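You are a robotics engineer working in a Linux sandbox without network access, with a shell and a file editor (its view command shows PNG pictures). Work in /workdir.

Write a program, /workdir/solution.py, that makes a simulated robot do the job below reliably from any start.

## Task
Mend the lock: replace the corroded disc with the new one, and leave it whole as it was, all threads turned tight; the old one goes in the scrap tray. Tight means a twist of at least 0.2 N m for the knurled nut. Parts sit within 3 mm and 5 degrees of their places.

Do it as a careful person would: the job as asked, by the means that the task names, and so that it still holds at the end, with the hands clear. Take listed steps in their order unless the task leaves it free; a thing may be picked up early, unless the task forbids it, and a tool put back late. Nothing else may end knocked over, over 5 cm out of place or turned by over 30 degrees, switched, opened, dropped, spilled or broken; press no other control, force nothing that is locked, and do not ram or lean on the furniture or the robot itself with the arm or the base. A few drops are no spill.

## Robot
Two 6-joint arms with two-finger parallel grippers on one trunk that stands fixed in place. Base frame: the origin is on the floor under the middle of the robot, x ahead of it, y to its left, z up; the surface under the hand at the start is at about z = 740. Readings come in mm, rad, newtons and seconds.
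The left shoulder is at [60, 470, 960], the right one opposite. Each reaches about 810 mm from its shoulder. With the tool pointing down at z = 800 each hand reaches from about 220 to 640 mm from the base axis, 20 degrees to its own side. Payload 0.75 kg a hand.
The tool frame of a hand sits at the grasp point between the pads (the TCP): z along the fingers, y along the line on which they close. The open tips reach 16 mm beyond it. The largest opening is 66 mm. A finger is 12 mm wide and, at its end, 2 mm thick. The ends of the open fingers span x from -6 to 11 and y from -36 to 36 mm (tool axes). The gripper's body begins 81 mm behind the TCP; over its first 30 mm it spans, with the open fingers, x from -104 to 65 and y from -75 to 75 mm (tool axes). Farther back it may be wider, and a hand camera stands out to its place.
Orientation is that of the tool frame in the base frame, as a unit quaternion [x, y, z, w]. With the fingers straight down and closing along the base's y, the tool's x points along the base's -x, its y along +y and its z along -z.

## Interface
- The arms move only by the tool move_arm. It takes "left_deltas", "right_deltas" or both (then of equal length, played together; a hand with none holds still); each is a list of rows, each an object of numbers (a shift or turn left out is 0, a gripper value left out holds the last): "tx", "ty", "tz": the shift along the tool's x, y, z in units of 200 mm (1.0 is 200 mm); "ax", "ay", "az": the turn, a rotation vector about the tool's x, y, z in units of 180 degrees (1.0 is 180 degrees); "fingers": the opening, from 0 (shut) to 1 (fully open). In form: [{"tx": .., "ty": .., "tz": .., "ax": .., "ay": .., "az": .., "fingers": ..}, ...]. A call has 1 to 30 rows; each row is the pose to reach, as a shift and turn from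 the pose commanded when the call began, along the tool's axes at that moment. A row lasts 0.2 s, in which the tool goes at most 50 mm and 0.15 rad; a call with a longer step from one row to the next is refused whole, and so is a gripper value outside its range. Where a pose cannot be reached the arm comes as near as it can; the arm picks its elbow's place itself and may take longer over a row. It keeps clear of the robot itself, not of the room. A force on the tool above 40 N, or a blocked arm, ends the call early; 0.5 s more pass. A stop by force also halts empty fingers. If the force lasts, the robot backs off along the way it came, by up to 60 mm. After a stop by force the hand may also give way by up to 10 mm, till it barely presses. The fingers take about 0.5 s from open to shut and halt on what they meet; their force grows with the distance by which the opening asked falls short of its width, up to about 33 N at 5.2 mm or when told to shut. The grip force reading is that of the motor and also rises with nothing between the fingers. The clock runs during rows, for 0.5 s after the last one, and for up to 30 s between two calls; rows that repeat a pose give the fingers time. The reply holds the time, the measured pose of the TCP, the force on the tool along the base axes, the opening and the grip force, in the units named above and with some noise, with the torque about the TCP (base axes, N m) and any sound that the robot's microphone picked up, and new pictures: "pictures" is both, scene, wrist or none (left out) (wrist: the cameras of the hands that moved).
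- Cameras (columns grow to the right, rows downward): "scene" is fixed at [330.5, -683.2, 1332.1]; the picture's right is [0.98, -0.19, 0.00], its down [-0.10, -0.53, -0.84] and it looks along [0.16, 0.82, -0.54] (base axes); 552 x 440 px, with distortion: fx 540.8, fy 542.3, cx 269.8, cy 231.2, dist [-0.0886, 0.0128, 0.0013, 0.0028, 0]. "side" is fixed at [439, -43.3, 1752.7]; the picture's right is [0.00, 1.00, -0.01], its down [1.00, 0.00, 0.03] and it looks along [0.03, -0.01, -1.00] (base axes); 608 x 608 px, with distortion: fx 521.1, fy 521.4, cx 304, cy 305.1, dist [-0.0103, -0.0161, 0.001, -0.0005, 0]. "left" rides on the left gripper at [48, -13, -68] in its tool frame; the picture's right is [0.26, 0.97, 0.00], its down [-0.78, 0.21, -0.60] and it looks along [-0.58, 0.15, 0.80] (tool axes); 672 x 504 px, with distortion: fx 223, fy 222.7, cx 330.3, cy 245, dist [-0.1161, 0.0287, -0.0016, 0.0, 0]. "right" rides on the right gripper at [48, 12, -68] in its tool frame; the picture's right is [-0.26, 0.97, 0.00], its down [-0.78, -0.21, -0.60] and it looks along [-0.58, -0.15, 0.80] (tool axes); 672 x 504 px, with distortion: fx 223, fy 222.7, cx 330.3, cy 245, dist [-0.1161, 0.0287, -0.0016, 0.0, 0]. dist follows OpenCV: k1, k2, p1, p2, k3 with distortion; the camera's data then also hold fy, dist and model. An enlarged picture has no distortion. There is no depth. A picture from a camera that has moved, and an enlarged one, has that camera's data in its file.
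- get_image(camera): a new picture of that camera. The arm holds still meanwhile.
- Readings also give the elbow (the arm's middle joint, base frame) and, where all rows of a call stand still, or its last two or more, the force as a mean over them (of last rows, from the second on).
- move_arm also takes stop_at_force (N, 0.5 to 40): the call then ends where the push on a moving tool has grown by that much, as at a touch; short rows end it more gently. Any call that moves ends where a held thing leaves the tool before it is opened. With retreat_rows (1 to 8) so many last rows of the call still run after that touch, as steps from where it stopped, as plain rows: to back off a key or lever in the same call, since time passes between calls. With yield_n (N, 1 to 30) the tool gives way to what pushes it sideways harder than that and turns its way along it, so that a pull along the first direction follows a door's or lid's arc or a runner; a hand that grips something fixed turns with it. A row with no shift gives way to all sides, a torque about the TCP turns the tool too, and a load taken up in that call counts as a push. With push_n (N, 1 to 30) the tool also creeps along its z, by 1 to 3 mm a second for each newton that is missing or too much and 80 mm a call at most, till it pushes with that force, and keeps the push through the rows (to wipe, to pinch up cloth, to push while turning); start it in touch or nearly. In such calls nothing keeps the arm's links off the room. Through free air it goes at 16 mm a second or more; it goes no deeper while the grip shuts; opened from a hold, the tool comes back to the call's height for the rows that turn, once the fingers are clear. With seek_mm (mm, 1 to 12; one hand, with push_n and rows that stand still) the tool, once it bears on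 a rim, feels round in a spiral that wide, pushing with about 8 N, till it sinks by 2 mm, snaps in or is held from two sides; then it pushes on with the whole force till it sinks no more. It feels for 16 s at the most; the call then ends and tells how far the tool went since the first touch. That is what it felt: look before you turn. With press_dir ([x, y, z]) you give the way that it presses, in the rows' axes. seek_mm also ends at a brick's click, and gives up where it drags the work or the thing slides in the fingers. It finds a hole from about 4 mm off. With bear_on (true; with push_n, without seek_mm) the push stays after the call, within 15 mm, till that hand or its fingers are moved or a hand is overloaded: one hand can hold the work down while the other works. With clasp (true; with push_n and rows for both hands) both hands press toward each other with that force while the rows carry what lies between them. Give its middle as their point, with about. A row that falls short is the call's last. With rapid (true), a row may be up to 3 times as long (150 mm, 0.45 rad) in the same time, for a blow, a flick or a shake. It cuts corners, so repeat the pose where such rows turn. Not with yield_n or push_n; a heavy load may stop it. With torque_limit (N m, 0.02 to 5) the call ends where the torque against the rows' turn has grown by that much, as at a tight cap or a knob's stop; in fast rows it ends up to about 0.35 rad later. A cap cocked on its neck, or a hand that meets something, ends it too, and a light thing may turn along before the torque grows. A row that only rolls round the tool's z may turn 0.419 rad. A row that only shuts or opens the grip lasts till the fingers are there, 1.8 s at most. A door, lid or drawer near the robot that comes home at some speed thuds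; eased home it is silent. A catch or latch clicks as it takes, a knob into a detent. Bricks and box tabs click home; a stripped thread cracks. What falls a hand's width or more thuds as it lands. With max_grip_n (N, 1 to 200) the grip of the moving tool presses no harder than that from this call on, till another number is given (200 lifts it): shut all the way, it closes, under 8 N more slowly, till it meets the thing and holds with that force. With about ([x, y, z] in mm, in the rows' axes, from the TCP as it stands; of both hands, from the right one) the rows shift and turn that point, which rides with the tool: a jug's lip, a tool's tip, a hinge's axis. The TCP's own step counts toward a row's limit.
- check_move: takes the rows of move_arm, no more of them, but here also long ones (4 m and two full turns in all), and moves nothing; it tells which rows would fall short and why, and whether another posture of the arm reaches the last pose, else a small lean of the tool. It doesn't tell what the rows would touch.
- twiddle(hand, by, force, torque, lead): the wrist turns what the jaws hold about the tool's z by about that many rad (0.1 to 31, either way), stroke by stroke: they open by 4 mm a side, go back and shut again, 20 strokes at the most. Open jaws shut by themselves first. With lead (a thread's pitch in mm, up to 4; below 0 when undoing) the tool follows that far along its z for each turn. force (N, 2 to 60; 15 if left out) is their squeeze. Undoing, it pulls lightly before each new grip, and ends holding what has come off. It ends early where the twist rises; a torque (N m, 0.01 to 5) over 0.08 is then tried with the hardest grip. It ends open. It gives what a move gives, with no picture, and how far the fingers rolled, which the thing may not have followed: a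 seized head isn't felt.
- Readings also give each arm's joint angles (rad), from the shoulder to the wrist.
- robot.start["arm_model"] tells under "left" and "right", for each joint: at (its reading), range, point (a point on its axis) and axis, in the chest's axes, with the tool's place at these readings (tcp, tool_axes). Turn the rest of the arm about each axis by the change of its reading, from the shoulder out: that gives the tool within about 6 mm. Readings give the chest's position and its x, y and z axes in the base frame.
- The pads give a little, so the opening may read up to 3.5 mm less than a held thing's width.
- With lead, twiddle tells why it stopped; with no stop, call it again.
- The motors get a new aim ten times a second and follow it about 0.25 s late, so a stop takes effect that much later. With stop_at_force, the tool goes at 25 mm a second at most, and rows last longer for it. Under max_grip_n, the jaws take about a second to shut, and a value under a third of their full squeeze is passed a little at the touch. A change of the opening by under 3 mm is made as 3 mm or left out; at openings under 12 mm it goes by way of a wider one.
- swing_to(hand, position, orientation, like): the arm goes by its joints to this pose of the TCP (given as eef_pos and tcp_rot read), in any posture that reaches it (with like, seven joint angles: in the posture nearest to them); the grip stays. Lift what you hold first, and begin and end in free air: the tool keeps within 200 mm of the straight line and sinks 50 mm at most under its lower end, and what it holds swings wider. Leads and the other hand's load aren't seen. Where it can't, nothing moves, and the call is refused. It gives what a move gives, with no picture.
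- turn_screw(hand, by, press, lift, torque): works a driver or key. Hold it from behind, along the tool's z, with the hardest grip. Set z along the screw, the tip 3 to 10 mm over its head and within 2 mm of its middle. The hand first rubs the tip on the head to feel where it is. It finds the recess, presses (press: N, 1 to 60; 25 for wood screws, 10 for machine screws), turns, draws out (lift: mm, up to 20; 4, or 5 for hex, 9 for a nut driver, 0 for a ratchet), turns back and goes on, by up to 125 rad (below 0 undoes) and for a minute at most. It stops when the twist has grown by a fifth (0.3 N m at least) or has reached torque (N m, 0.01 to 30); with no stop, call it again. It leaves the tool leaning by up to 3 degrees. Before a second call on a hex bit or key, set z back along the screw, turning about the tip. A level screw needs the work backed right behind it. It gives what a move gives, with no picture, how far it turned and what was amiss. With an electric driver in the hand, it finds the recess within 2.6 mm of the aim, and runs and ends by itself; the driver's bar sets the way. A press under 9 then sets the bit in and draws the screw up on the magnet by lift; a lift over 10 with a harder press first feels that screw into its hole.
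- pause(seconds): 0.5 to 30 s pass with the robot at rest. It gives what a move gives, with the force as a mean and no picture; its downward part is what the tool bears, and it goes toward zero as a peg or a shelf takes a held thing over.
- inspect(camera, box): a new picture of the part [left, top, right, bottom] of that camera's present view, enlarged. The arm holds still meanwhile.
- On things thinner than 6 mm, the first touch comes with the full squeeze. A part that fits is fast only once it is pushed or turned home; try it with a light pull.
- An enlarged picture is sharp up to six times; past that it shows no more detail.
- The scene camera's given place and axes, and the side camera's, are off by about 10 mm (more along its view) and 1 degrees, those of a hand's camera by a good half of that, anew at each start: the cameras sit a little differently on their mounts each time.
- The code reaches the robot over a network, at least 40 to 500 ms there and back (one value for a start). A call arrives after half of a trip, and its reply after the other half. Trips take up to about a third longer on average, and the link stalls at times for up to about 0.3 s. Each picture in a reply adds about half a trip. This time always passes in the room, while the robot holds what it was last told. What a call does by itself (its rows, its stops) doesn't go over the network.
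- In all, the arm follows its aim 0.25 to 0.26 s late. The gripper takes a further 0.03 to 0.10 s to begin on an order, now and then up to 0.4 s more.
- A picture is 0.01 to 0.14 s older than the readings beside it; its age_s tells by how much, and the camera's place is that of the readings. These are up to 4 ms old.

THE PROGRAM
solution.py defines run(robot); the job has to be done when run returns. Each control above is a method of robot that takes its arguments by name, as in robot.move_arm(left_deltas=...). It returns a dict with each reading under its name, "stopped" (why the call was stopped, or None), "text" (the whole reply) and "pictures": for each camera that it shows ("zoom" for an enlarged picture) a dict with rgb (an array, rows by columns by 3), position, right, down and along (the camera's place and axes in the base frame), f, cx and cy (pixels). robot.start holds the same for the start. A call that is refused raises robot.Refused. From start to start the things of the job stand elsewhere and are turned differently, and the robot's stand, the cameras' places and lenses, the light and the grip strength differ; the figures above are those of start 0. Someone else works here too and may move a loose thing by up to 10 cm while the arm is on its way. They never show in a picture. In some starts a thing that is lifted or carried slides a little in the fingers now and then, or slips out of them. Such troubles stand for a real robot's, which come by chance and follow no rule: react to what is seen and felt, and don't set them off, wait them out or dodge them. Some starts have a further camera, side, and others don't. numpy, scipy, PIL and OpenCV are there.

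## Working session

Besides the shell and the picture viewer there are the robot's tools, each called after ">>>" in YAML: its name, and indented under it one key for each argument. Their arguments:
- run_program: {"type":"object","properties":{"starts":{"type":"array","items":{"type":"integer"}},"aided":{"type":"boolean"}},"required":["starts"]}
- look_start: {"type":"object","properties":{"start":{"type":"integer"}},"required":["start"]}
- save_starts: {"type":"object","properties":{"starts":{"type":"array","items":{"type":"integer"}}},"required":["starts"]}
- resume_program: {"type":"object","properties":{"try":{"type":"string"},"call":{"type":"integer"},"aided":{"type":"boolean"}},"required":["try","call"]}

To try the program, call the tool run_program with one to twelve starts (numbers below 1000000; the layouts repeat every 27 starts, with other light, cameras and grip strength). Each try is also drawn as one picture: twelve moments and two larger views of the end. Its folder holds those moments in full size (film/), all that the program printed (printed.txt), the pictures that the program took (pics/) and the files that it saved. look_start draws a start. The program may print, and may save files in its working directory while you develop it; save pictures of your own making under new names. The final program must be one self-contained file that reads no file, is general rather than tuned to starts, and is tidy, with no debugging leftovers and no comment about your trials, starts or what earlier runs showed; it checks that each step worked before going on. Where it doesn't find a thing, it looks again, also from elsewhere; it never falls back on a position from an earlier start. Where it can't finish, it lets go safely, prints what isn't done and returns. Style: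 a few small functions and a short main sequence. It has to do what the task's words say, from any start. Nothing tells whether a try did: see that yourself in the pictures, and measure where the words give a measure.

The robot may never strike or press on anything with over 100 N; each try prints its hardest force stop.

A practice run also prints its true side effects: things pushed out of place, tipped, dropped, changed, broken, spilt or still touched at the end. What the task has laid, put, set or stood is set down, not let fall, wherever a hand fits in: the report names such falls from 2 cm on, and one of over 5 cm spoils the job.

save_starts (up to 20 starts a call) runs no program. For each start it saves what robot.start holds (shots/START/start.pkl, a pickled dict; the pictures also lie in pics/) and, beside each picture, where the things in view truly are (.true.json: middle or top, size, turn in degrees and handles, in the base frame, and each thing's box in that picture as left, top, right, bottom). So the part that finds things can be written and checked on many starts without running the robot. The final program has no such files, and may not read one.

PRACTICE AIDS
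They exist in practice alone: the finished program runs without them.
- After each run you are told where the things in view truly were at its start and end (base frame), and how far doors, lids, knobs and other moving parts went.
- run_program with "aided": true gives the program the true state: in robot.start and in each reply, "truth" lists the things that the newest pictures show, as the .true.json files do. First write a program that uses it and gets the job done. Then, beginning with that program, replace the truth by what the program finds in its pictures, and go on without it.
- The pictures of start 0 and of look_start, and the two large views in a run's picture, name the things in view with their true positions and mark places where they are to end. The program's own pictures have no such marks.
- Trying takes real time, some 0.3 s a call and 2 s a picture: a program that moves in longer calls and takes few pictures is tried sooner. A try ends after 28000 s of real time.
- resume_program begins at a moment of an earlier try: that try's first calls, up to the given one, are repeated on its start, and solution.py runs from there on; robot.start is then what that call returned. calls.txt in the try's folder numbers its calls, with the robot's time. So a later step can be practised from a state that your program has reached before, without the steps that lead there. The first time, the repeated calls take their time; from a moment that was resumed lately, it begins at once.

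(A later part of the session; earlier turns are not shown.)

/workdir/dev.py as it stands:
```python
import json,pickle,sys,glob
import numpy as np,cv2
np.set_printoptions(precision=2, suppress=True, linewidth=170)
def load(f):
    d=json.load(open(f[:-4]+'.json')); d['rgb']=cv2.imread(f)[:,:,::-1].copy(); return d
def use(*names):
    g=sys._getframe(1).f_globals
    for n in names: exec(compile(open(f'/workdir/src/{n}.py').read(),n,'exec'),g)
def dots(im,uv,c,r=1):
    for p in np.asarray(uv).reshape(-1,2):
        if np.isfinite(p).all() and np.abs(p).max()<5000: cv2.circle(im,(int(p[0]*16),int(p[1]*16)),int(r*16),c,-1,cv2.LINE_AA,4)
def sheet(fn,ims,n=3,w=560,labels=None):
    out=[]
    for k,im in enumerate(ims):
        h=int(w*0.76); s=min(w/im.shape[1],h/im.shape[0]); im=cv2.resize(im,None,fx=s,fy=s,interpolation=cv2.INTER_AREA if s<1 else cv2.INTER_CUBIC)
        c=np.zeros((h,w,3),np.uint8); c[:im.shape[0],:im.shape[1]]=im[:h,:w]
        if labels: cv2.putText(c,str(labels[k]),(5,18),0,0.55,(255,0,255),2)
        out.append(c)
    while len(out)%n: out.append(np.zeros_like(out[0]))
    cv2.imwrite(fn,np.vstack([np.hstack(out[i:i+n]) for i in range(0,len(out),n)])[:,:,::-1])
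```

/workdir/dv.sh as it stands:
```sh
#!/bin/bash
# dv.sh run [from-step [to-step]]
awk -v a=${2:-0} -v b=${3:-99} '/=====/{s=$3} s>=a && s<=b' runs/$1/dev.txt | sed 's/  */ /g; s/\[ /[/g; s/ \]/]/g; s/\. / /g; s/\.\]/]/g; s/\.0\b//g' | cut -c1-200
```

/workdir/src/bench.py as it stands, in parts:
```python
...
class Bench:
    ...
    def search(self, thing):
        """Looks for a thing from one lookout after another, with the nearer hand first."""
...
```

```bash
cd /workdir; for r in 214 219; do ./dv.sh 028_start$r 11 11 | grep -v "sight\|load" | tail -28 | cut -c1-120; done; ./dv.sh 028_start212 11 11 | sed -n '30,62p' | cut -c1-120; python3 - <<'EOF'
import pickle,numpy as np
np.set_printoptions(precision=2,suppress=True,linewidth=200)
log=pickle.load(open('runs/028_start212/log.pkl','rb'))
for e in log:
    if 436<=e['call']<=456: print(e['call'],e['kind'],e['joints'][5].round(3),np.round((e['aim']-e['joints'])*1e3),e['force'],e['torque'],e['opening'],[t['yaw'] for t in e['truth'] or [] if 'nut' in t['name']])
EOF
```

```text
[454] hover [-0.2 -0.1 -2.4] [1.7 1.7 0.2]
[457] off seat [-1.6 -0.4 10.6] [-1.3 0.3 0.1] [2.2 1.7 8.7] T[465 -51 807] z799 y71 t3
[461] off seat [-1.1 -1.7 23.4] [-0.3 0.4 -0.2] [4.7 6.3 -2.5] T[466 -52 820] z812 y71 t1
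[462] hover [0.1 -0.7 0.2] [0.6 0.4 0.8]
[467] off seat [0.1 -1 6.5] [0.6 0.2 0.1] [1.4 3 10] T[467 -51 803] z796 y72 t0
[471] stroke 5.6 [0.8 0.6 0.3] [0.4 0.3 0.2] 27.4 0.09 T[467 -51 803] z796 y-59 t0
[475] stroke 5.2 [-0.1 0.5 -0.9] [0.4 0.6 -0.3] 25.4 0.05 T[467 -51 802] z795 y-177 t0
[479] stroke 4.9 [2.1 -0.3 -0.3] [1.4 0.4 -0.4] 25.7 0.03 T[467 -52 802] z795 y48 t0
[483] stroke 4.5 [1.2 -0.3 -1] [2 0.3 -0.9] 25.7 0.05 T[467 -52 802] z794 y-86 t0
[487] stroke 4.1 [0.7 -0.1 0.3] [2.4 0.2 -0.8] 25.7 0.08 T[467 -51 801] z794 y138 t0
[491] stroke 3.7 [1.1 -0.4 -0.2] [2.9 0 -0.9] 25.7 0.02 T[467 -51 801] z794 y3 t0
[495] stroke 3.3 [-0.2 0 -0] [2.8 0 -0.9] 25.7 0.05 T[467 -51 800] z793 y-132 t0
[499] stroke 2.9 [0.4 -0.3 1] [2.9 -0.1 -0.4] 25.7 0.04 T[467 -51 800] z793 y94 t0
[503] stroke 2.6 [-0.7 0.2 -0.5] [2.6 -0 -0.7] 25.7 0.05 T[467 -51 800] z793 y-41 t0
[507] stroke 2.2 [0.1 0.2 0.1] [2.7 0.1 -0.6] 25.7 0.04 T[467 -52 799] z792 y-177 t0
[511] stroke 1.8 [0.4 -0.1 1] [2.8 0 -0.1] 25.7 0.07 T[467 -51 799] z792 y48 t0
[515] stroke 1.4 [0.7 -0.2 0.7] [3.2 -0.1 0.2] 25.7 0.11 T[467 -51 799] z792 y-86 t0
[519] stroke 1 [-0.4 0.2 -0.9] [3 0 -0.2] 25.7 0.07 T[467 -52 798] z791 y139 t0
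[523] stroke 0.7 [0.9 -0.3 0] [3.4 -0.2 -0.2] 25.7 0.09 T[467 -51 798] z791 y3 t0
[527] stroke 0.3 [0.3 -0.1 -0.2] [3.6 -0.2 -0.3] 25.7 0.05 T[467 -51 797] z790 y-131 t0
[531] stroke 0 [-1 0.3 -1.2] [3.1 -0.1 -0.9] 25.7 0.05 T[467 -51 797] z790 y94 t0
[535] stroke 0 [1.7 -0.8 -0.6] [4 -0.4 -1.2] 27.7 0.09 T[467 -52 797] z790 y72 t0
[539] stroke 0 [-2.1 0.8 -1.4] [2.9 -0.1 -1.9] 27.4 0.07 T[467 -52 797] z790 y66 t0
[545] off seat [0.4 -1.3 0.4] [0.5 0.2 -0.4] [3.9 3.9 -0.6] T[467 -52 797] z790 y66 t0
[549] tighten 0.38 23 26.4
[550] tighten 0.42 31 26.4
[556] examine nut 0.84 1 [0.3 0.1 0.1] [0.3 -1.6 -0] at [467.2 -52.9 791] -0.2 T[467 -52 797] z790 y64 t0
[556] CHECK nut True [0.3 0.1 0.1] -0 False
[400] hover [-2 2.3 0.2] [0.4 0.6 1.3]
[404] off seat [-2 0.3 10.2] [0.6 0.4 0.4] [-0.3 0.6 7] T[464 -51 807] z800 y72 t0
[408] off seat [0.9 0.2 25.6] [-0.5 0.1 -0] [3.5 2.9 -1.4] T[467 -51 823] z816 y72 t1
[409] hover [-0.6 0.7 0.1] [0.1 0.7 1.7]
[414] off seat [0.8 -0.4 6] [0.6 0.4 0.4] [0.7 0.4 7.3] T[467 -51 803] z796 y73 t0
[418] stroke 5.6 [-2.7 2.6 -1.6] [-1.4 1.3 -0.8] 25.4 0.04 T[467 -52 803] z796 y-42 t0
[422] stroke 5.2 [3.9 -0.8 0.3] [0.6 0.9 -0.7] 25.7 0.05 T[467 -51 802] z795 y-177 t0
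[426] stroke 4.8 [1.8 -0.2 -0.6] [1.5 0.8 -0.9] 25.7 0.05 T[467 -51 802] z795 y49 t0
[430] stroke 4.5 [0.2 0.2 -0.9] [1.6 0.9 -1.4] 25.7 0.03 T[467 -51 802] z795 y-86 t0
[434] stroke 4.1 [0.3 0.3 0.4] [1.8 1 -1.2] 25.7 -0.01 T[467 -51 801] z794 y139 t0
[438] stroke 3.7 [0 0.3 0.1] [1.8 1.2 -1.1] 25.7 0.03 T[467 -51 801] z794 y3 t0
[442] stroke 3.3 [-0.3 -0.2 -1.7] [1.6 1.1 -2] 25.7 0.04 T[467 -52 800] z793 y-131 t0
[446] stroke 2.9 [0.9 -0.4 -1.2] [2.1 0.9 -2.5] 25.7 0.04 T[467 -51 800] z793 y94 t0
[450] stroke 2.6 [-0.3 0.2 -1.2] [1.9 1 -3.1] 25.7 0.03 T[467 -51 800] z793 y-41 t0
[454] stroke 2.2 [0.9 -0.4 1.7] [2.4 0.8 -2.3] 25.7 0.08 T[467 -52 799] z792 y-176 t0
[458] stroke 1.8 [0.5 -0.2 0.4] [2.6 0.7 -2.1] 25.7 0.04 T[467 -51 799] z792 y49 t0
[462] stroke 1.4 [-0.5 0 -1.7] [2.3 0.7 -2.9] 25.7 0.01 T[467 -51 799] z792 y-86 t0
[466] stroke 1 [0.2 0.1 0.8] [2.5 0.8 -2.5] 25.7 0.03 T[467 -52 798] z791 y139 t0
[470] stroke 0.6 [0.1 0 0.2] [2.5 0.8 -2.4] 25.7 0.03 T[467 -51 798] z791 y4 t0
[474] stroke 0.3 [-0.6 0.4 0.2] [2.2 1 -2.3] 25.7 0.08 T[467 -51 797] z790 y-131 t0
[478] stroke 0 [-0.7 0.3 -0.9] [1.8 1.1 -2.8] 25.7 0.09 T[467 -51 797] z790 y94 t0
[482] stroke 0 [-1.8 0.6 -1.4] [0.9 1.4 -3.5] 27.6 0.13 T[467 -52 797] z790 y68 t0
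[488] off seat [0.8 -2 0.2] [0.3 0.4 0.2] [0.2 -0.1 -5.5] T[467 -52 797] z790 y68 t0
[492] tighten 0.34 29 26.7
[493] tighten 0.36 27 26.7
[494] tighten 0.43 34 26.7
[500] examine nut 0.82 1 [0.3 0 0.2] [0.2 -1.3 0] at [466.4 -53 790.7] -0.7 T[467 -52 797] z790 y65 t0
[500] CHECK nut True [0.3 0 0.2] -0 False
[399] stroke 2.4 [-0.3 -0.5 0.2] [0.1 -4 2.7] 25.7 0.08 T[467 -1 799] z792 y-134 t0
[403] stroke 2 [0.2 0.6 -1.2] [0.2 -3.7 2.1] 26.4 0.09 T[467 -2 799] z792 y94 t0
[407] stroke 1.7 [0.1 -0.4 1.6] [0.2 -3.9 2.9] 26.9 0.12 T[467 -2 799] z792 y-37 t0
[411] stroke 1.3 [-0.3 -0.7 1.6] [0 -4.3 3.7] 27.4 0.09 T[467 -2 798] z791 y-166 t0
[415] stroke 1 [-0.2 0 -0] [-0 -4.3 3.7] 27.2 0.05 T[467 -2 798] z791 y75 t0
[419] stroke 0.6 [0.1 0.7 -1.7] [0 -3.9 2.9] 25.7 0.09 T[467 -2 798] z791 y-46 t0
[423] stroke 0.3 [0.6 1 -0.5] [0.3 -3.4 2.6] 25.7 0.06 T[467 -2 797] z790 y179 t0
[427] stroke 0 [-0.5 -1.3 -1.1] [0.1 -4.1 2.1] 27.5 0.11 T[467 -2 797] z790 y105 t0
[431] stroke 0 [-0.2 -0.4 -1.6] [-0 -4.2 1.3] 27.4 0.2 T[467 -2 797] z790 y104 t0
[436] sight l 0 0.74 [-0.1 0.1 -0.4] [0 0.2 -0.6]
[437] load nut 0.99 1 [0 0 0.7] [0.2 0.9 -0] w 25.8
[437] off seat [0.4 0.5 -0.2] [0.3 1.1 -0.6] [5.9 -6.5 0.4] T[467 -2 797] z790 y104 t0
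[441] tighten -0.17 19 26.5
[442] tighten -0.06 10 26.5
[443] tighten 0.02 3 26.4
[444] tighten -0.1 7 26.2
[445] tighten 0.03 10 26
[446] tighten 0.04 9 25.8
[447] tighten 0.11 -2 25.5
[448] tighten 0.02 4 25.3
[449] tighten 0.02 12 25.3
[450] tighten -0.12 22 25.2
[451] tighten -0.28 23 25.2
[452] tighten -0.26 35 25.2
[453] tighten -0.19 28 25.3
[454] tighten -0.18 26 25.3
[455] tighten -0.16 25 25.3
[456] tighten -0.14 26 25.5
[457] tighten -0.15 27 25.7
[458] tighten -0.12 24 25.7
[459] tighten -0.07 16 25.7
[460] tighten -0.11 18 25.7
[461] tighten -0.09 19 25.7
436 look -0.028 [ -0. -42.   2.  -6.   3.   9.] [ 5.9 -6.5  0.4] [ 0.01 -0.08 -0.07] 25.8 [104.0]
437 look -0.028 [ -0. -42.   2.  -6.   3.  10.] [ 5.9 -6.5  0.4] [ 0.01 -0.08 -0.07] 25.8 [104.0]
438 send -0.013 [ -1. -41.   1.   6.   1.  -5.] [ 3.2 -3.2 -1.9] [-0.12 -0.07 -0.01] 41.8 [104.0]
439 send 0.688 [  3. -10. -14.   1.   1.  -2.] [-4.5  7.   0.6] [-0.15 -0.08  0.  ] 41.8 [104.0]
440 send 0.693 [ -2. -11. -11.   1.   2.  -7.] [-5.4  6.6 -0.3] [-0.27 -0.02 -0.1 ] 26.5 [104.0]
441 send 0.697 [ -1. -12.  -8.  -4.  -2.  19.] [-5.3  6.4  2.3] [ 0.04 -0.17 -0.17] 26.5 [104.0]
442 send 0.736 [ -2. -13.  -8.   4.  -1.  10.] [-2.5  2.1  2.9] [ 0.17  0.1  -0.06] 26.5 [104.0]
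443 send 0.773 [ -1. -12. -11.   3.   3.   3.] [-2.7  1.   4.6] [ 0.2  -0.01  0.02] 26.4 [104.0]
444 send 0.798 [ -1. -12.  -9.   2.   0.   7.] [-4.4  5.1  1.2] [ 0.03 -0.14 -0.1 ] 26.2 [104.0]
445 send 0.826 [ -0. -12.  -9.   0.   2.  10.] [-0.9 -1.1  6.7] [0.38 0.01 0.03] 26.0 [104.0]
446 send 0.856 [ -1. -13.  -8.   0.  -1.   9.] [-3.9  5.2  1.4] [ 0.18 -0.19  0.04] 25.8 [104.0]
447 send 0.897 [ -1. -13.  -9.   6.   0.  -2.] [-2.4  3.2  3.4] [ 0.29 -0.1   0.11] 25.5 [104.0]
448 send 0.922 [ -1. -13.  -9.   3.   0.   4.] [-2.6  1.   3.5] [0.35 0.08 0.02] 25.3 [104.0]
449 send 0.944 [ -1. -13.  -9.   6.   1.  12.] [-1.4  0.7  6.1] [0.41 0.11 0.02] 25.3 [104.0]
450 send 0.964 [ -0. -13.  -9.   5.   1.  22.] [-1.3  1.5  6.8] [ 0.51  0.05 -0.12] 25.2 [104.0]
451 send 0.993 [ -0. -12. -10.   9.   2.  23.] [-2.9  3.3  5.5] [ 0.46  0.03 -0.28] 25.2 [105.0]
452 send 1.011 [  0. -13.  -8.   7.  -0.  35.] [-2.1  1.9  8.2] [ 0.67  0.07 -0.26] 25.2 [106.0]
453 send 1.048 [ -0. -13.  -9.   9.   1.  28.] [-4.2  5.2  7.2] [ 0.48 -0.01 -0.19] 25.3 [107.0]
454 send 1.08 [  0. -13.  -7.   6.  -3.  26.] [-2.3  3.3  6. ] [ 0.56  0.07 -0.18] 25.3 [109.0]
455 send 1.111 [  0. -13.  -7.   9.  -3.  25.] [-2.2  2.8  7.8] [ 0.62  0.08 -0.16] 25.3 [111.0]
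456 send 1.14 [  1. -12.  -9.   6.   0.  26.] [-3.4  2.6  8.9] [ 0.63  0.08 -0.14] 25.5 [113.0]
```

```bash
cd /workdir; python3 - <<'EOF'
import pickle,numpy as np
np.set_printoptions(precision=2,suppress=True,linewidth=200)
log=pickle.load(open('runs/028_start212/log.pkl','rb'))
for e in log:
    if e['call'] in (428,429,431,433,435,439,440,445,450,456,466,476): print(e['call'],e['kind'],e['joints'],np.degrees(np.arctan2(-e['now'][1,0],-e['now'][0,0])).round(),e['now'][:3,3],e['now'][:3,2])
log=pickle.load(open('runs/028_start215/log.pkl','rb'))
for e in log:
    if 171<=e['call']<=178: print(e['call'],e['kind'],[(t['centre'],t['tilt']) for t in e['truth'] or [] if 'nut' in t['name']])
EOF
grep "grasp nut" runs/028_*/dev.txt | grep -v inf; ls runs/028_start215/d01[78]*
```

```text
428 send [ 0.73  1.05  0.73  0.44  1.2  -1.35] -113.0 [466.7   -5.64 798.79] [-0.15 -0.36 -0.92]
429 send [ 0.98  1.03  0.74 -0.37  1.19  1.35] 13.0 [465.04  -2.92 796.61] [ 0.38  0.09 -0.92]
431 send [ 0.74  1.04  0.73  0.44  1.19 -1.33] -112.0 [465.39  -6.31 797.79] [-0.15 -0.36 -0.92]
433 send [ 0.92  0.86  1.09 -0.25  0.81  0.73] -21.0 [466.43  -2.11 798.13] [ 0.36 -0.14 -0.92]
435 send [ 0.85  0.82  1.19  0.05  0.67 -0.03] -50.0 [466.12  -2.36 796.53] [ 0.25 -0.3  -0.92]
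439 send [ 0.92  0.85  1.12 -0.24  0.79  0.69] -24.0 [465.95  -0.78 798.17] [ 0.36 -0.15 -0.92]
440 send [ 0.92  0.85  1.11 -0.25  0.79  0.69] -24.0 [464.48  -3.45 798.68] [ 0.36 -0.16 -0.92]
445 send [ 0.92  0.85  1.11 -0.24  0.79  0.83] -15.0 [465.03  -3.82 798.63] [ 0.36 -0.16 -0.92]
450 send [ 0.92  0.85  1.11 -0.25  0.79  0.96] -7.0 [465.68  -3.64 798.8 ] [ 0.36 -0.16 -0.92]
456 send [ 0.92  0.85  1.11 -0.25  0.79  1.14] 4.0 [466.06  -3.43 798.72] [ 0.36 -0.15 -0.92]
466 send [ 0.92  0.85  1.11 -0.25  0.8   1.44] 22.0 [466.18  -2.56 798.99] [ 0.36 -0.15 -0.92]
476 send [ 0.92  0.85  1.11 -0.24  0.81  1.75] 40.0 [465.95  -1.58 799.03] [ 0.35 -0.14 -0.93]
171 look [([467.0, -51.0, 803.0], 0)]
172 send [([467.0, -52.0, 808.0], 0)]
173 send [([459.0, -65.0, 805.0], 105)]
174 send [([461.0, -61.0, 803.0], 90)]
175 send [([461.0, -61.0, 803.0], 90)]
176 send [([461.0, -61.0, 803.0], 90)]
177 send [([461.0, -61.0, 803.0], 90)]
178 look [([461.0, -61.0, 803.0], 90)]
runs/028_start208/dev.txt:[87] grasp nut right 0.7 40.0 0.15
runs/028_start209/dev.txt:[84] grasp nut right 1.4 40.0 0.25
runs/028_start210/dev.txt:[84] grasp nut right 1.0 51.0 0.2
runs/028_start211/dev.txt:[93] grasp nut right 0.6 49.0 0.1
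runs/028_start212/dev.txt:[84] grasp nut left 3.2 -50.0 0.4
runs/028_start213/dev.txt:[86] grasp nut right 1.2 41.0 0.2
runs/028_start214/dev.txt:[87] grasp nut right 1.0 50.0 0.2
runs/028_start215/dev.txt:[87] grasp nut right 1.1 50.0 0.2
runs/028_start216/dev.txt:[84] grasp nut right 1.2 51.0 0.2
runs/028_start217/dev.txt:[83] grasp nut right 2.9 49.0 0.4
runs/028_start218/dev.txt:[84] grasp nut right 0.9 50.0 0.2
runs/028_start219/dev.txt:[86] grasp nut right 0.8 49.0 0.15
runs/028_start215/d0170_026.jpg
runs/028_start215/d0171_027.jpg
runs/028_start215/d0178_028.jpg
runs/028_start215/d0180_029.jpg
runs/028_start215/d0181_030.jpg
```

```bash
cd /workdir; grep -ho "heard.*" runs/028_*/dev.txt | sed 's/at [0-9.]* s//' | sort | uniq -c; python3 - <<'EOF'
import pickle,numpy as np
np.set_printoptions(precision=2,suppress=True,linewidth=200)
for r,a,b in (('213',510,602),('210',466,520)):
  log=pickle.load(open(f'runs/028_start{r}/log.pkl','rb')); o=None
  for e in log:
    if a<=e['call']<=b and e['kind']=='send':
        y=[t['yaw'] for t in e['truth'] or [] if 'nut' in t['name']]
        if y!=o or abs(e['torque'][2])>0.14: print(r,e['call'],e['joints'][5].round(2),round((e['aim']-e['joints'])[5]*1e3),e['force'].round(0),e['torque'][2],e['opening'],y)
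        o=y
EOF
```

```text
     36 heard: pop']
      6 heard: snap']
213 510 1.35 1 [-4. -5.  1.] 0.01 41.8 [174.0]
213 513 1.34 10 [-6. -6.  2.] 0.14 27.5 [60.0]
213 517 1.34 13 [-8. -6. -0.] 0.16 27.5 [18.0]
213 521 1.35 4 [-5. -6. -0.] 0.07 25.7 [-7.0]
213 523 -0.56 -4 [-6. -5.  1.] -0.01 41.8 [-3.0]
213 531 1.32 14 [-6. -6.  0.] 0.17 25.7 [-3.0]
213 535 1.33 12 [-6. -7. -0.] 0.14 25.7 [-4.0]
213 537 -1.32 -5 [-7. -6.  0.] -0.03 41.8 [-3.0]
213 539 1.33 7 [-5. -6. -0.] 0.11 25.7 [-5.0]
213 543 1.34 6 [-2. -4.  3.] 0.05 25.6 [-6.0]
213 557 1.33 9 [-7. -8.  0.] 0.05 25.7 [-7.0]
213 565 1.33 6 [-6. -7.  0.] 0.08 25.7 [-8.0]
213 569 1.33 5 [-5. -7.  1.] 0.03 26.3 [-9.0]
213 579 1.33 7 [-8. -5.  0.] 0.04 26.1 [-10.0]
213 583 1.33 7 [-11.  -9.   1.] 0.12 25.0 [-11.0]
213 585 -1.33 -7 [-7. -6.  1.] 0.0 41.9 [-4.0]
213 587 1.34 11 [-6. -7.  1.] 0.1 25.7 [-5.0]
213 589 -1.33 -9 [-6. -7. -1.] -0.04 41.8 [18.0]
213 591 1.34 10 [-5. -7.  0.] 0.11 25.7 [-4.0]
213 593 -1.33 -2 [-8. -6.  1.] -0.02 41.8 [30.0]
213 595 1.33 16 [-8. -9.  3.] 0.23 27.4 [11.0]
213 597 -0.59 0 [-4. -3.  0.] 0.01 42.5 [29.0]
213 599 -0.0 7 [ 7.  8. -4.] 0.08 26.8 [28.0]
213 602 0.01 -4 [ 2.  2. -1.] 0.01 37.8 [29.0]
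210 466 -1.34 -5 [-6. -7.  0.] -0.01 41.6 [94.0]
210 468 1.3 7 [-5. -6.  0.] 0.12 27.7 [70.0]
210 472 1.3 6 [-5. -7.  1.] 0.13 27.4 [69.0]
210 476 1.3 9 [-5. -7.  0.] 0.16 27.4 [67.0]
210 486 1.32 1 [-6. -6.  0.] 0.16 27.4 [67.0]
210 490 1.31 14 [-6. -8.  0.] 0.15 27.4 [66.0]
210 494 1.32 1 [-1. -1.  3.] -0.02 26.4 [41.0]
```

```bash
cd /workdir; cat > solution.py <<'EOF'
import numpy as np
from scipy.spatial.transform import Rotation
def run(robot):
    last=[robot.start]
    def say(tag,r):
        last[0]=r
        t=[(t['yaw'],t['centre'][2]) for t in r.get('truth') or [] if 'nut' in t['name']]
        R=Rotation.from_quat(r['right_tcp_rot']).as_matrix()
        print(tag,round(np.degrees(np.arctan2(-R[1,0],-R[0,0])),1),r['right_torque'][2],r['right_grip_width'],t,r['stopped'] or '',[l for l in r['text'].split('\n') if 'heard' in l] or '')
    def roll(a):
        R=Rotation.from_quat(last[0]['right_tcp_rot']).as_matrix(); v=R.T@[0,0,a]/np.pi
        return robot.move_arm(right_deltas=[dict(ax=v[0],ay=v[1],az=v[2])],about=[3.6,0,16])
    def grip(f): say('grip',robot.move_arm(right_deltas=[dict(fingers=f)]*3,max_grip_n=200))
    grip(0.65); grip(0); n=0
    for k in range(30):
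        say('on',roll(-0.04)); n+=1
        if last[0]['right_torque'][2]>0.55: break
    say('ease',roll(0.05)); grip(0.65); grip(0)
    for k in range(24): say('off',roll(0.04))
EOF
```

```text
(no output)
```

>>> resume_program:
  try: "028_start213"
  call: 527
  aided: true

```text
start 213: the program ran to its end; ended at 1081 s after 59 calls; force stops 0; side effects: lk cover is still touched; picture: runs/029_start213/film.png
truly, at the start (base frame, mm): disc middle [549.0, -296.0, 746.0], turned 173.0 degrees; lock cover middle [467.0, 22.0, 781.0], turned -90.0 degrees; knurled nut middle [467.0, -52.0, 797.0], turned -90.0 degrees; lock knob middle [467.0, 95.0, 799.0], turned -90.0 degrees; lock knob middle [467.0, 49.0, 799.0], turned -90.0 degrees; lock knob middle [467.0, 3.0, 799.0], turned -90.0 degrees; scrap top [372.0, 247.0, 744.0], turned -88.0 degrees; scrap tray middle [372.0, 247.0, 751.0], turned -88.0 degrees; leaflet middle [745.0, 66.0, 873.0], turned -73.0 degrees
truly, at the end (base frame, mm): disc middle [467.0, 49.0, 779.0], turned -90.0 degrees; lock cover middle [467.0, 22.0, 781.0], turned -89.0 degrees; knurled nut middle [467.0, -52.0, 797.0], turned -3.0 degrees; lock knob middle [290.0, 135.0, 748.0], turned -89.0 degrees; lock knob middle [359.0, 123.0, 748.0], turned -88.0 degrees; lock knob middle [303.0, 385.0, 748.0], turned -67.0 degrees; corroded disc middle [377.0, 247.0, 750.0], turned -58.0 degrees; scrap top [372.0, 246.0, 744.0], turned -88.0 degrees; scrap tray middle [372.0, 246.0, 751.0], turned -88.0 degrees; leaflet middle [745.0, 66.0, 873.0], turned -73.0 degrees
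grip 45.0 0.02 42.5 [(-3.0, 797.0)]  
grip 45.0 -0.03 26.8 [(-3.0, 797.0)]  
on 43.8 0.24 26.8 [(-3.0, 797.0)]  
on 41.4 0.17 26.6 [(-3.0, 797.0)]  
on 38.5 0.09 26.5 [(-3.0, 797.0)]  
on 36.1 0.07 26.3 [(-3.0, 797.0)]  
on 33.8 -0.02 26.1 [(-3.0, 797.0)]  
on 31.4 -0.06 25.7 [(-3.0, 797.0)]  
on 29.1 -0.12 25.4 [(-3.0, 797.0)]  
on 27.6 0.13 25.0 [(-3.0, 797.0)]  
on 25.4 0.24 25.0 [(-3.0, 797.0)]  
on 23.9 0.39 25.0 [(-3.0, 797.0)]  
on 22.1 0.51 25.0 [(-3.0, 797.0)]  
on 19.8 0.52 25.2 [(-3.0, 797.0)]  
on 17.4 0.43 25.6 [(-3.0, 797.0)]  
on 15.0 0.51 25.7 [(-3.0, 797.0)]  
on 12.6 0.4 25.9 [(-3.0, 797.0)]  
on 10.0 0.4 25.9 [(-3.0, 797.0)]  
on 8.5 0.54 25.9 [(-3.0, 797.0)]  
on 6.2 0.51 25.9 [(-3.0, 797.0)]  
on 1.7 -0.02 23.8 [(-3.0, 797.0)]  
on -0.2 0.02 23.2 [(-3.0, 797.0)]  
on -2.2 0.07 23.0 [(-3.0, 797.0)]  
on -4.5 0.08 22.7 [(-3.0, 797.0)]  
on -6.6 0.16 22.5 [(-3.0, 797.0)]  
on -8.6 0.19 22.3 [(-3.0, 797.0)]  
on -10.9 0.26 22.1 [(-3.0, 797.0)]  
on -13.2 0.25 22.1 [(-3.0, 797.0)]  
on -16.2 -0.01 0.0 [(-3.0, 797.0)] stopped in row 1 (right hand): the held thing left the tool; the commanded pose is now the measured one 
on -18.4 0.01 0.0 [(-3.0, 797.0)]  
on -20.6 0.0 0.0 [(-3.0, 797.0)]  
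on -23.2 0.0 0.0 [(-3.0, 797.0)]  
ease -20.6 -0.09 0.0 [(-3.0, 797.0)]  
grip -20.6 0.02 42.8 [(-3.0, 797.0)]  
grip -20.5 -0.02 0.0 [(-3.0, 797.0)]  
off -18.5 -0.05 0.0 [(-3.0, 797.0)]  
off -15.8 -0.03 0.0 [(-3.0, 797.0)]  
off -13.4 0.0 0.0 [(-3.0, 797.0)]  
off -11.4 -0.1 0.0 [(-3.0, 797.0)]  
off -8.6 -0.01 0.0 [(-3.0, 797.0)]  
off -6.7 -0.03 0.0 [(-3.0, 797.0)]  
off -4.2 -0.06 0.0 [(-3.0, 797.0)]  
off -2.1 -0.08 0.0 [(-3.0, 797.0)]  
off 0.2 -0.03 0.0 [(-3.0, 797.0)]  
off 2.9 0.0 0.0 [(-3.0, 797.0)]  
off 5.1 -0.04 0.0 [(-3.0, 797.0)]  
off 7.1 -0.04 0.0 [(-3.0, 797.0)]  
off 9.4 0.0 0.0 [(-3.0, 797.0)]  
off 11.9 -0.03 0.0 [(-3.0, 797.0)]  
off 14.2 0.01 0.0 [(-3.0, 797.0)]  
off 16.3 0.0 0.0 [(-3.0, 797.0)]  
off 18.7 0.0 0.0 [(-3.0, 797.0)]  
off 21.2 -0.02 0.0 [(-3.0, 797.0)]  
off 23.2 -0.02 0.0 [(-3.0, 797.0)]  
off 25.5 -0.04 0.0 [(-3.0, 797.0)]  
off 27.9 -0.03 0.0 [(-3.0, 797.0)]  
off 30.3 -0.03 0.0 [(-3.0, 797.0)]  
off 32.3 -0.04 0.0 [(-3.0, 797.0)]  
off 34.7 0.0 0.0 [(-3.0, 797.0)]
```

```bash
cd /workdir; python3 - <<'EOF'
import pickle,numpy as np
np.set_printoptions(precision=1,suppress=True,linewidth=200)
for r,a,b in (('213',610,622),('210',558,566),('213',93,108),('213',583,594)):
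  log=pickle.load(open(f'runs/028_start{r}/log.pkl','rb')); o=None
  for e in log:
    if a<=e['call']<=b and e['kind']=='send':
        y=[t['yaw'] for t in e['truth'] or [] if 'nut' in t['name']]
        print(r,e['call'],e['now'][:3,3],e['joints'][5].round(2),e['force'].round(0),e['torque'][2],e['opening'],y)
  print()
EOF
```

```text
213 610 [467.7 -54.3 797.8] 0.03 [-1. -0.  1.] -0.02 41.8 [29.0]
213 612 [467.2 -54.3 797.4] 0.03 [-4. -2.  5.] 0.09 26.3 [29.0]
213 613 [466.9 -54.2 797.1] 0.02 [-2. -2.  1.] 0.02 42.3 [29.0]
213 614 [468.1 -54.6 797.8] 1.34 [-6. -6. -0.] 0.02 42.3 [29.0]
213 615 [468.4 -54.4 797.9] 1.34 [-6. -8.  0.] 0.07 26.3 [29.0]
213 616 [471.3 -63.  796.4] -1.31 [-11. -16.   3.] 0.19 23.0 [29.0]
213 617 [469.6 -56.3 797.5] -1.31 [-3. -2.  2.] 0.04 42.1 [29.0]
213 618 [468.5 -54.  799.4] 1.34 [-7. -7. -0.] 0.01 42.1 [30.0]
213 619 [468.4 -54.5 799.3] 1.34 [-4. -4.  5.] -0.01 26.3 [30.0]
213 620 [477.8 -71.5 795.7] -1.31 [-2. -1.  0.] 0.0 0.0 [30.0]
213 621 [477.9 -71.4 795.8] -1.31 [-2. -2. -0.] -0.04 38.0 [30.0]
213 622 [479.3 -70.  863.7] -1.29 [-1. -1. -3.] -0.02 38.0 [30.0]

210 559 [470.2 -46.2 795.1] -0.04 [1. 2. 2.] 0.04 42.2 [41.0]
210 560 [469.8 -46.  794.8] -0.03 [-4. -2.  4.] 0.11 26.7 [41.0]
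210 561 [469.7 -46.1 793.9] -0.03 [-1. -2.  0.] -0.05 41.6 [41.0]
210 562 [467.6 -46.1 794.8] 1.29 [-6. -6.  1.] 0.04 41.6 [41.0]
210 563 [468.2 -44.9 794.8] 1.3 [-3. -4.  0.] -0.1 25.7 [42.0]
210 564 [455.5 -62.7 791.3] -0.08 [-7. -6. 11.] 0.01 0.0 [42.0]
210 565 [458.6 -59.7 791.8] -0.08 [ 2.  2. -0.] -0.03 38.0 [42.0]
210 566 [462.9 -57.6 864.3] -0.08 [-0.  0. -2.] 0.02 38.0 [42.0]

213 94 [467.7 -52.9 799.5] 0.01 [1. 2. 2.] 0.03 41.9 [-90.0]
213 96 [466.9 -54.1 797.1] 0.01 [0. 1. 1.] 0.01 41.9 [-90.0]
213 97 [467.1 -54.6 796.6] 0.01 [-2. -2.  6.] -0.04 26.8 [-90.0]
213 98 [466.8 -54.8 796. ] 0.0 [-1. -1.  1.] 0.02 41.8 [-90.0]
213 99 [468.7 -54.4 797.5] 1.33 [-8. -8.  0.] 0.03 41.8 [-90.0]
213 100 [468.2 -55.4 797.1] 1.32 [-5. -6.  4.] 0.08 25.7 [-90.0]
213 101 [466.7 -52.6 797.5] -1.32 [-7. -4. -0.] -0.05 25.0 [42.0]
213 102 [467.6 -53.7 797. ] -1.32 [-7. -6.  1.] -0.03 42.1 [42.0]
213 103 [467.9 -54.4 797.9] 1.33 [-6. -7.  0.] 0.03 42.1 [42.0]
213 104 [467.5 -55.  797.8] 1.33 [-7. -8.  0.] 0.01 25.2 [41.0]
213 105 [467.  -53.4 798.3] -1.31 [-9. -9.  1.] -0.03 25.0 [177.0]
213 106 [468.2 -53.5 797.6] -1.32 [-8. -6.  1.] -0.05 42.1 [177.0]
213 107 [468.3 -55.3 799. ] 1.33 [-6. -8.  0.] 0.01 42.1 [177.0]
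213 108 [468.3 -55.3 799. ] 1.33 [-7. -9.  0.] 0.05 25.0 [175.0]

213 583 [458.  -48.7 794.9] 1.33 [-11.  -9.   1.] 0.12 25.0 [-11.0]
213 584 [462.6 -50.4 795.3] 1.34 [-0. -2.  2.] -0.04 41.9 [-11.0]
213 585 [467.9 -54.3 798.1] -1.33 [-7. -6.  1.] 0.0 41.9 [-4.0]
213 586 [467.9 -54.3 798. ] -1.33 [-7. -6.  3.] -0.05 25.6 [-4.0]
213 587 [463.1 -51.5 794.6] 1.34 [-6. -7.  1.] 0.1 25.7 [-5.0]
213 588 [464.1 -50.5 794.4] 1.35 [1. 1. 2.] -0.02 41.8 [-5.0]
213 589 [468.3 -54.6 798. ] -1.33 [-6. -7. -1.] -0.04 41.8 [18.0]
213 590 [468.1 -54.8 798.3] -1.33 [-7. -6. -1.] -0.05 27.5 [18.0]
213 591 [463.5 -51.8 793.8] 1.34 [-5. -7.  0.] 0.11 25.7 [-4.0]
213 592 [463.  -50.8 794.3] 1.35 [-5. -7.  1.] 0.03 41.8 [-4.0]
213 593 [467.6 -55.1 796.6] -1.33 [-8. -6.  1.] -0.02 41.8 [30.0]
213 594 [468.4 -55.3 796.9] -1.34 [-6. -4.  1.] -0.05 27.0 [30.0]
```

```bash
cd /workdir; python3 - <<'EOF'
from dev import *
use('geo')
np.set_printoptions(precision=1)
# true height of the held part against the fingertips, per hold
for r in sorted(glob.glob('runs/02[78]_*')):
    log=pickle.load(open(r+'/log.pkl','rb')); holds=[]; cur=None
    for e in log:
        if e['part'] and e['truth']:
            p=(e['now']@e['load'])[:3,3]; nm={'new disc':'disc','corroded disc':'disc'}.get(e['part'],e['part'])
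            t=sorted([t for t in e['truth'] if nm in t['name'] and 'centre' in t],key=lambda t:np.linalg.norm(np.array(t['centre'])-p))
            if cur is None: cur=[e['part'],e['call'],[]]; holds.append(cur)
            if t and np.linalg.norm(np.array(t[0]['centre'])-p)<60: cur[2].append((e['call'],t[0]['tilt'],e['opening'],t[0]['centre'][2]-e['now'][2,3]))
        elif not e['part']: cur=None
    print(r[-3:],len(holds),[(h[0],h[1],max(x[1] for x in h[2]),round(h[2][-1][3]-h[2][0][3])) for h in holds if h[2] and (max(x[1] for x in h[2])>5 or abs(h[2][-1][3]-h[2][0][3])>4.5)])
EOF
grep -h "load" runs/02[78]_*/dev.txt | awk '{print}' | python3 -c "
import sys,re,numpy as np
n=0
for l in sys.stdin:
    m=re.search(r'load ([a-z ]+) ([\d.]+) [\d.]+ \[([^\]]*)\] \[([^\]]*)\]',l); d=np.array(m[3].split(),float); a=np.array(m[4].split(),float)
    if float(m[2])<0.6 or abs(d[2])>2.5 or np.abs(a[:2]).max()>4: print(re.sub(' +',' ',l.strip()))
" | head -40
```

```text
200 7 []
201 18 []
202 7 []
203 7 []
204 7 []
205 4 []
206 7 []
207 7 []
208 7 [('knob', 74, 3, -5), ('cover', 197, 9, 1), ('new disc', 278, 2, 11)]
209 8 [('cover', 192, 17, -2)]
210 11 [('cover', 203, 2, 5), ('cover', 319, 2, -6)]
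211 6 [('nut', 110, 4, 7)]
212 17 [('nut', 552, 3, 7), ('nut', 1947, 180, 2)]
213 12 []
214 15 []
215 4 [('nut', 98, 105, -34)]
216 6 []
217 9 [('cover', 197, 4, -9)]
218 5 [('cover', 196, 4, -5)]
219 14 [('cover', 195, 6, -1)]
[256] load new disc 0.83 0.75 [ 0.5 -0.6 0.1] [ 0.7 4.2 -2.1] w 27.0
[53] load knob 0.34 0.64 [-2.8 0.1 4. ] [ 1.2 -0.5 15.4] w 23.7
[53] load knob 0.35 0.51 [ 3.8 -3.1 6.3] [-1.2 -0.1 45. ] w 23.7
[172] load nut 0.92 1.0 [-3.4 -4.3 5.5] [ 0.3 1.4 -0. ] w 25.2
[203] load cover 0.13 1.0 [ 0.6 7. -2.8] [ 0.6 -0.1 1.9] w 53.8
[203] load cover 0.21 1.0 [-6.1 16.1 -6.6] [ 1.8 0.7 -4.8] w 53.8
[194] load cover 0.15 1.0 [ 0.9 -6.9 -6.3] [ 5.6 -3.3 3. ] w 53.4
[194] load cover 0.14 1.0 [ 0.6 -6.9 -6.3] [ 5.7 -3.1 2.4] w 53.4
[198] load cover 0.91 1.0 [-0.6 0.8 -0.7] [4.5 3.3 1.4] w 53.4
[325] load cover 0.97 1.0 [-0.3 -0.1 -3.9] [-0.1 1.2 0. ] w 53.5
[1949] load nut 0.55 1.0 [ 0.4 -0.3 0.3] [-0.7 -1.6 -0. ] w 26.0
[1955] load nut 0.58 1.0 [ 0. -0. -0.1] [-0.1 0.1 0. ] w 26.0
[1963] load nut 0.33 1.0 [ 2.4 -1.5 1.8] [ 0.5 -0.5 -0. ] w 26.0
[1963] load nut 0.36 1.0 [ 2.5 -1.8 1.6] [ 0.2 -0.3 -0. ] w 26.0
[1967] load nut 0.55 1.0 [-0.7 0.7 -0. ] [-0.3 0.4 0. ] w 25.2
[369] load cover 0.95 1.0 [-0.1 1. 0.3] [4.3 0.1 0. ] w 53.5
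[203] load cover 0.97 1.0 [ 0. 0.1 -6.8] [0.6 0. 0.2] w 53.5
[202] load cover 0.96 1.0 [ 0.2 -0.1 -5.1] [-0. 0.2 -0.5] w 53.4
```

```bash
cd /workdir; grep -n "" runs/028_start212/dev.txt | awk -F'[][]' '$2>=1905 && $2<=1950' | cut -d: -f2- | sed 's/  */ /g' | cut -c1-170 | tail -14; python3 - <<'EOF'
import pickle,numpy as np
np.set_printoptions(precision=1,suppress=True,linewidth=200)
for r,a,b,n in (('212',1930,1936,'nut'),('217',269,274,'disc'),('209',190,203,'cover'),('217',194,204,'cover'),('208',194,204,'cover')):
  log=pickle.load(open(f'runs/028_start{r}/log.pkl','rb')); o=None
  for e in log:
    if a<=e['call']<=b and e['kind']=='send':
        y=sorted([(t['centre'],t['tilt']) for t in e['truth'] or [] if n in t['name'] and 'centre' in t],key=lambda t:np.linalg.norm(t[0]-e['now'][:3,3]))[:1]
        print(r,e['call'],e['now'][:3,3],e['force'].round(0),e['opening'],y)
  print()
EOF
```

```text
[1924] stroke 6.0 [-0.5 -0.1 -0.9] [-2. -3. -3.7] 26.5 -0.04 T[467. -2. 804.] z796.0 y64.0 t2
[1929] sight l 0 0.82 [-1. 1.2 0.2] [-0.3 0.5 0. ]
[1930] load nut 0.95 1.0 [-0.3 -0.6 -0.1] [ 0. -0.9 0. ] w 26.2
[1930] off seat [-1. 1.1 5.9] [-0.2 -0.3 0.3] [ 5.3 -6.3 2.1] T[467. -1. 803.] z796.0 y98.0 t0
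[1931] trial lift [-0.3 -2.4 8.4] [ 0.6 -1.5 -3.2]
[1933] load nut 0.95 1.0 [ 0. 0. -0.] [ 0. -0. -0.] w 26.2
[1933] park nut 1.9 (array([372. , 216. , 741.3]), np.float64(0.0))
[1934] !! left t 3380.6 [382.2 191. 837.2] F [-1.3 0.7 -0.6] w 0.0 stopped in row 12 (left hand): the held thing left the tool; the commanded pose is now the measured one
[1934] TROUBLE the left arm was stopped: stopped in row 12 (left hand): the held thing left the tool; the commanded pose is now the measured one
[1939] pick out nut 0.63 [362. 124.] was [380.3 193. ]
[1941] pick out nut 0.61 [360. 122.] was [362. 124.]
[1943] examine nut 0.71 1.0 [ 0.8 -0.4 -5.3] [ 0. -0.4 0. ] at [360.8 121.6 736. ] 0.3 T[361. 121. 747.] z740.0 y-173.0 t180
[1945] landed [ 0.2 -1.3 0.2]
[1949] load nut 0.55 1.0 [ 0.4 -0.3 0.3] [-0.7 -1.6 -0. ] w 26.0
212 1931 [466.   -5.2 813.2] [ 1. -2. -3.] 26.2 [([467.0, -3.0, 811.0], 0)]
212 1932 [464.1  -4.7 841.4] [ 0.  1. -3.] 26.2 [([465.0, -3.0, 839.0], 1)]
212 1934 [382.2 191.  837.2] [-1.  1. -1.] 0.0 [([361.0, 121.0, 747.0], 180)]
212 1935 [382.6 190.1 837.5] [ 0. -2.  0.] 38.1 [([361.0, 121.0, 747.0], 180)]
212 1936 [388.2 183.8 872.1] [-1.  1. -3.] 38.1 [([361.0, 121.0, 747.0], 180)]

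217 269 [266.6 -32.7 746.2] [0. 1. 2.] 38.0 [([264.0, -29.0, 746.0], 0)]
217 270 [266.6 -33.2 745.6] [-0.  3.  2.] 38.0 [([264.0, -29.0, 746.0], 0)]
217 271 [266.9 -34.  745.2] [0. 2. 6.] 26.7 [([266.0, -30.0, 746.0], 0)]
217 272 [265.4 -30.8 769.9] [-1.  2.  0.] 0.0 [([260.0, -27.0, 746.0], 0)]
217 273 [265.7 -30.9 770. ] [-1.  1. -0.] 38.0 [([260.0, -27.0, 746.0], 0)]
217 274 [265.8 -31.3 861.8] [-0. -0. -3.] 38.0 [([260.0, -27.0, 746.0], 0)]

209 191 [470.2  20.6 775.9] [ 1. -2.  6.] 53.4 [([468.0, 23.0, 781.0], 0)]
209 192 [467.3  21.2 791.1] [ 3. -6. -7.] 53.4 [([465.0, 24.0, 796.0], 2)]
209 193 [466.2  25.6 821. ] [-1.  0. -3.] 53.4 [([463.0, 28.0, 825.0], 16)]
209 195 [465.5  28.6 826.1] [-2.  2. -3.] 53.4 [([462.0, 31.0, 830.0], 17)]
209 196 [310.4 123.1 832.8] [ 3. -4. -2.] 53.4 [([311.0, 129.0, 834.0], 6)]
209 199 [310.1 119.9 753.9] [-0. -0.  1.] 53.4 [([315.0, 129.0, 756.0], 2)]
209 200 [309.5 120.9 749.2] [-2. -0.  1.] 53.4 [([315.0, 130.0, 751.0], 2)]
209 201 [310.2 120.  748. ] [-1. -0.  4.] 53.4 [([316.0, 129.0, 750.0], 2)]
209 202 [310.3 118.5 747.5] [-2.  2.  8.] 53.4 [([316.0, 128.0, 750.0], 2)]
209 203 [309.8 119.9 744.9] [-1.  1.  5.] 66.0 [([315.0, 127.0, 749.0], 0)]

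217 194 [467.   73.  776.2] [-5.  6.  1.] 65.7 [([467.0, 72.0, 781.0], 0)]
217 196 [468.7  72.8 776.3] [-1.  1.  6.] 53.5 [([467.0, 72.0, 781.0], 0)]
217 197 [467.   75.7 795.1] [-1.  0. -4.] 53.5 [([465.0, 74.0, 800.0], 1)]
217 198 [464.5  78.2 823.9] [-0.  0. -4.] 53.5 [([462.0, 76.0, 829.0], 2)]
217 200 [461.8  81.9 826.1] [-1.  0. -3.] 53.5 [([459.0, 80.0, 831.0], 4)]
217 201 [299.7  49.7 830.7] [ 4. -6. -3.] 53.5 [([298.0, 53.0, 826.0], 2)]
217 204 [299.7  49.1 759.1] [ 0. -0.  1.] 53.5 [([300.0, 54.0, 754.0], 2)]

208 194 [467.2  29.3 772.4] [ 0. -0.  1.] 65.7 [([467.0, 22.0, 781.0], 0)]
208 196 [468.2  30.4 772.3] [-6.  5.  2.] 53.1 [([466.0, 23.0, 781.0], 0)]
208 197 [467.6  31.2 784.1] [ 11. -12. -10.] 53.1 [([466.0, 23.0, 793.0], 1)]
208 198 [464.8  33.6 817.6] [-1. -0. -4.] 53.1 [([463.0, 26.0, 826.0], 3)]
208 200 [461.6  37.  819.5] [-1. -1. -3.] 53.1 [([460.0, 29.0, 828.0], 4)]
208 201 [299.8 134.  829.9] [ 3. -4. -2.] 53.8 [([312.0, 106.0, 836.0], 9)]
208 204 [301.1 130.2 750.3] [ 1. -0.  2.] 53.5 [([312.0, 101.0, 758.0], 5)]
```

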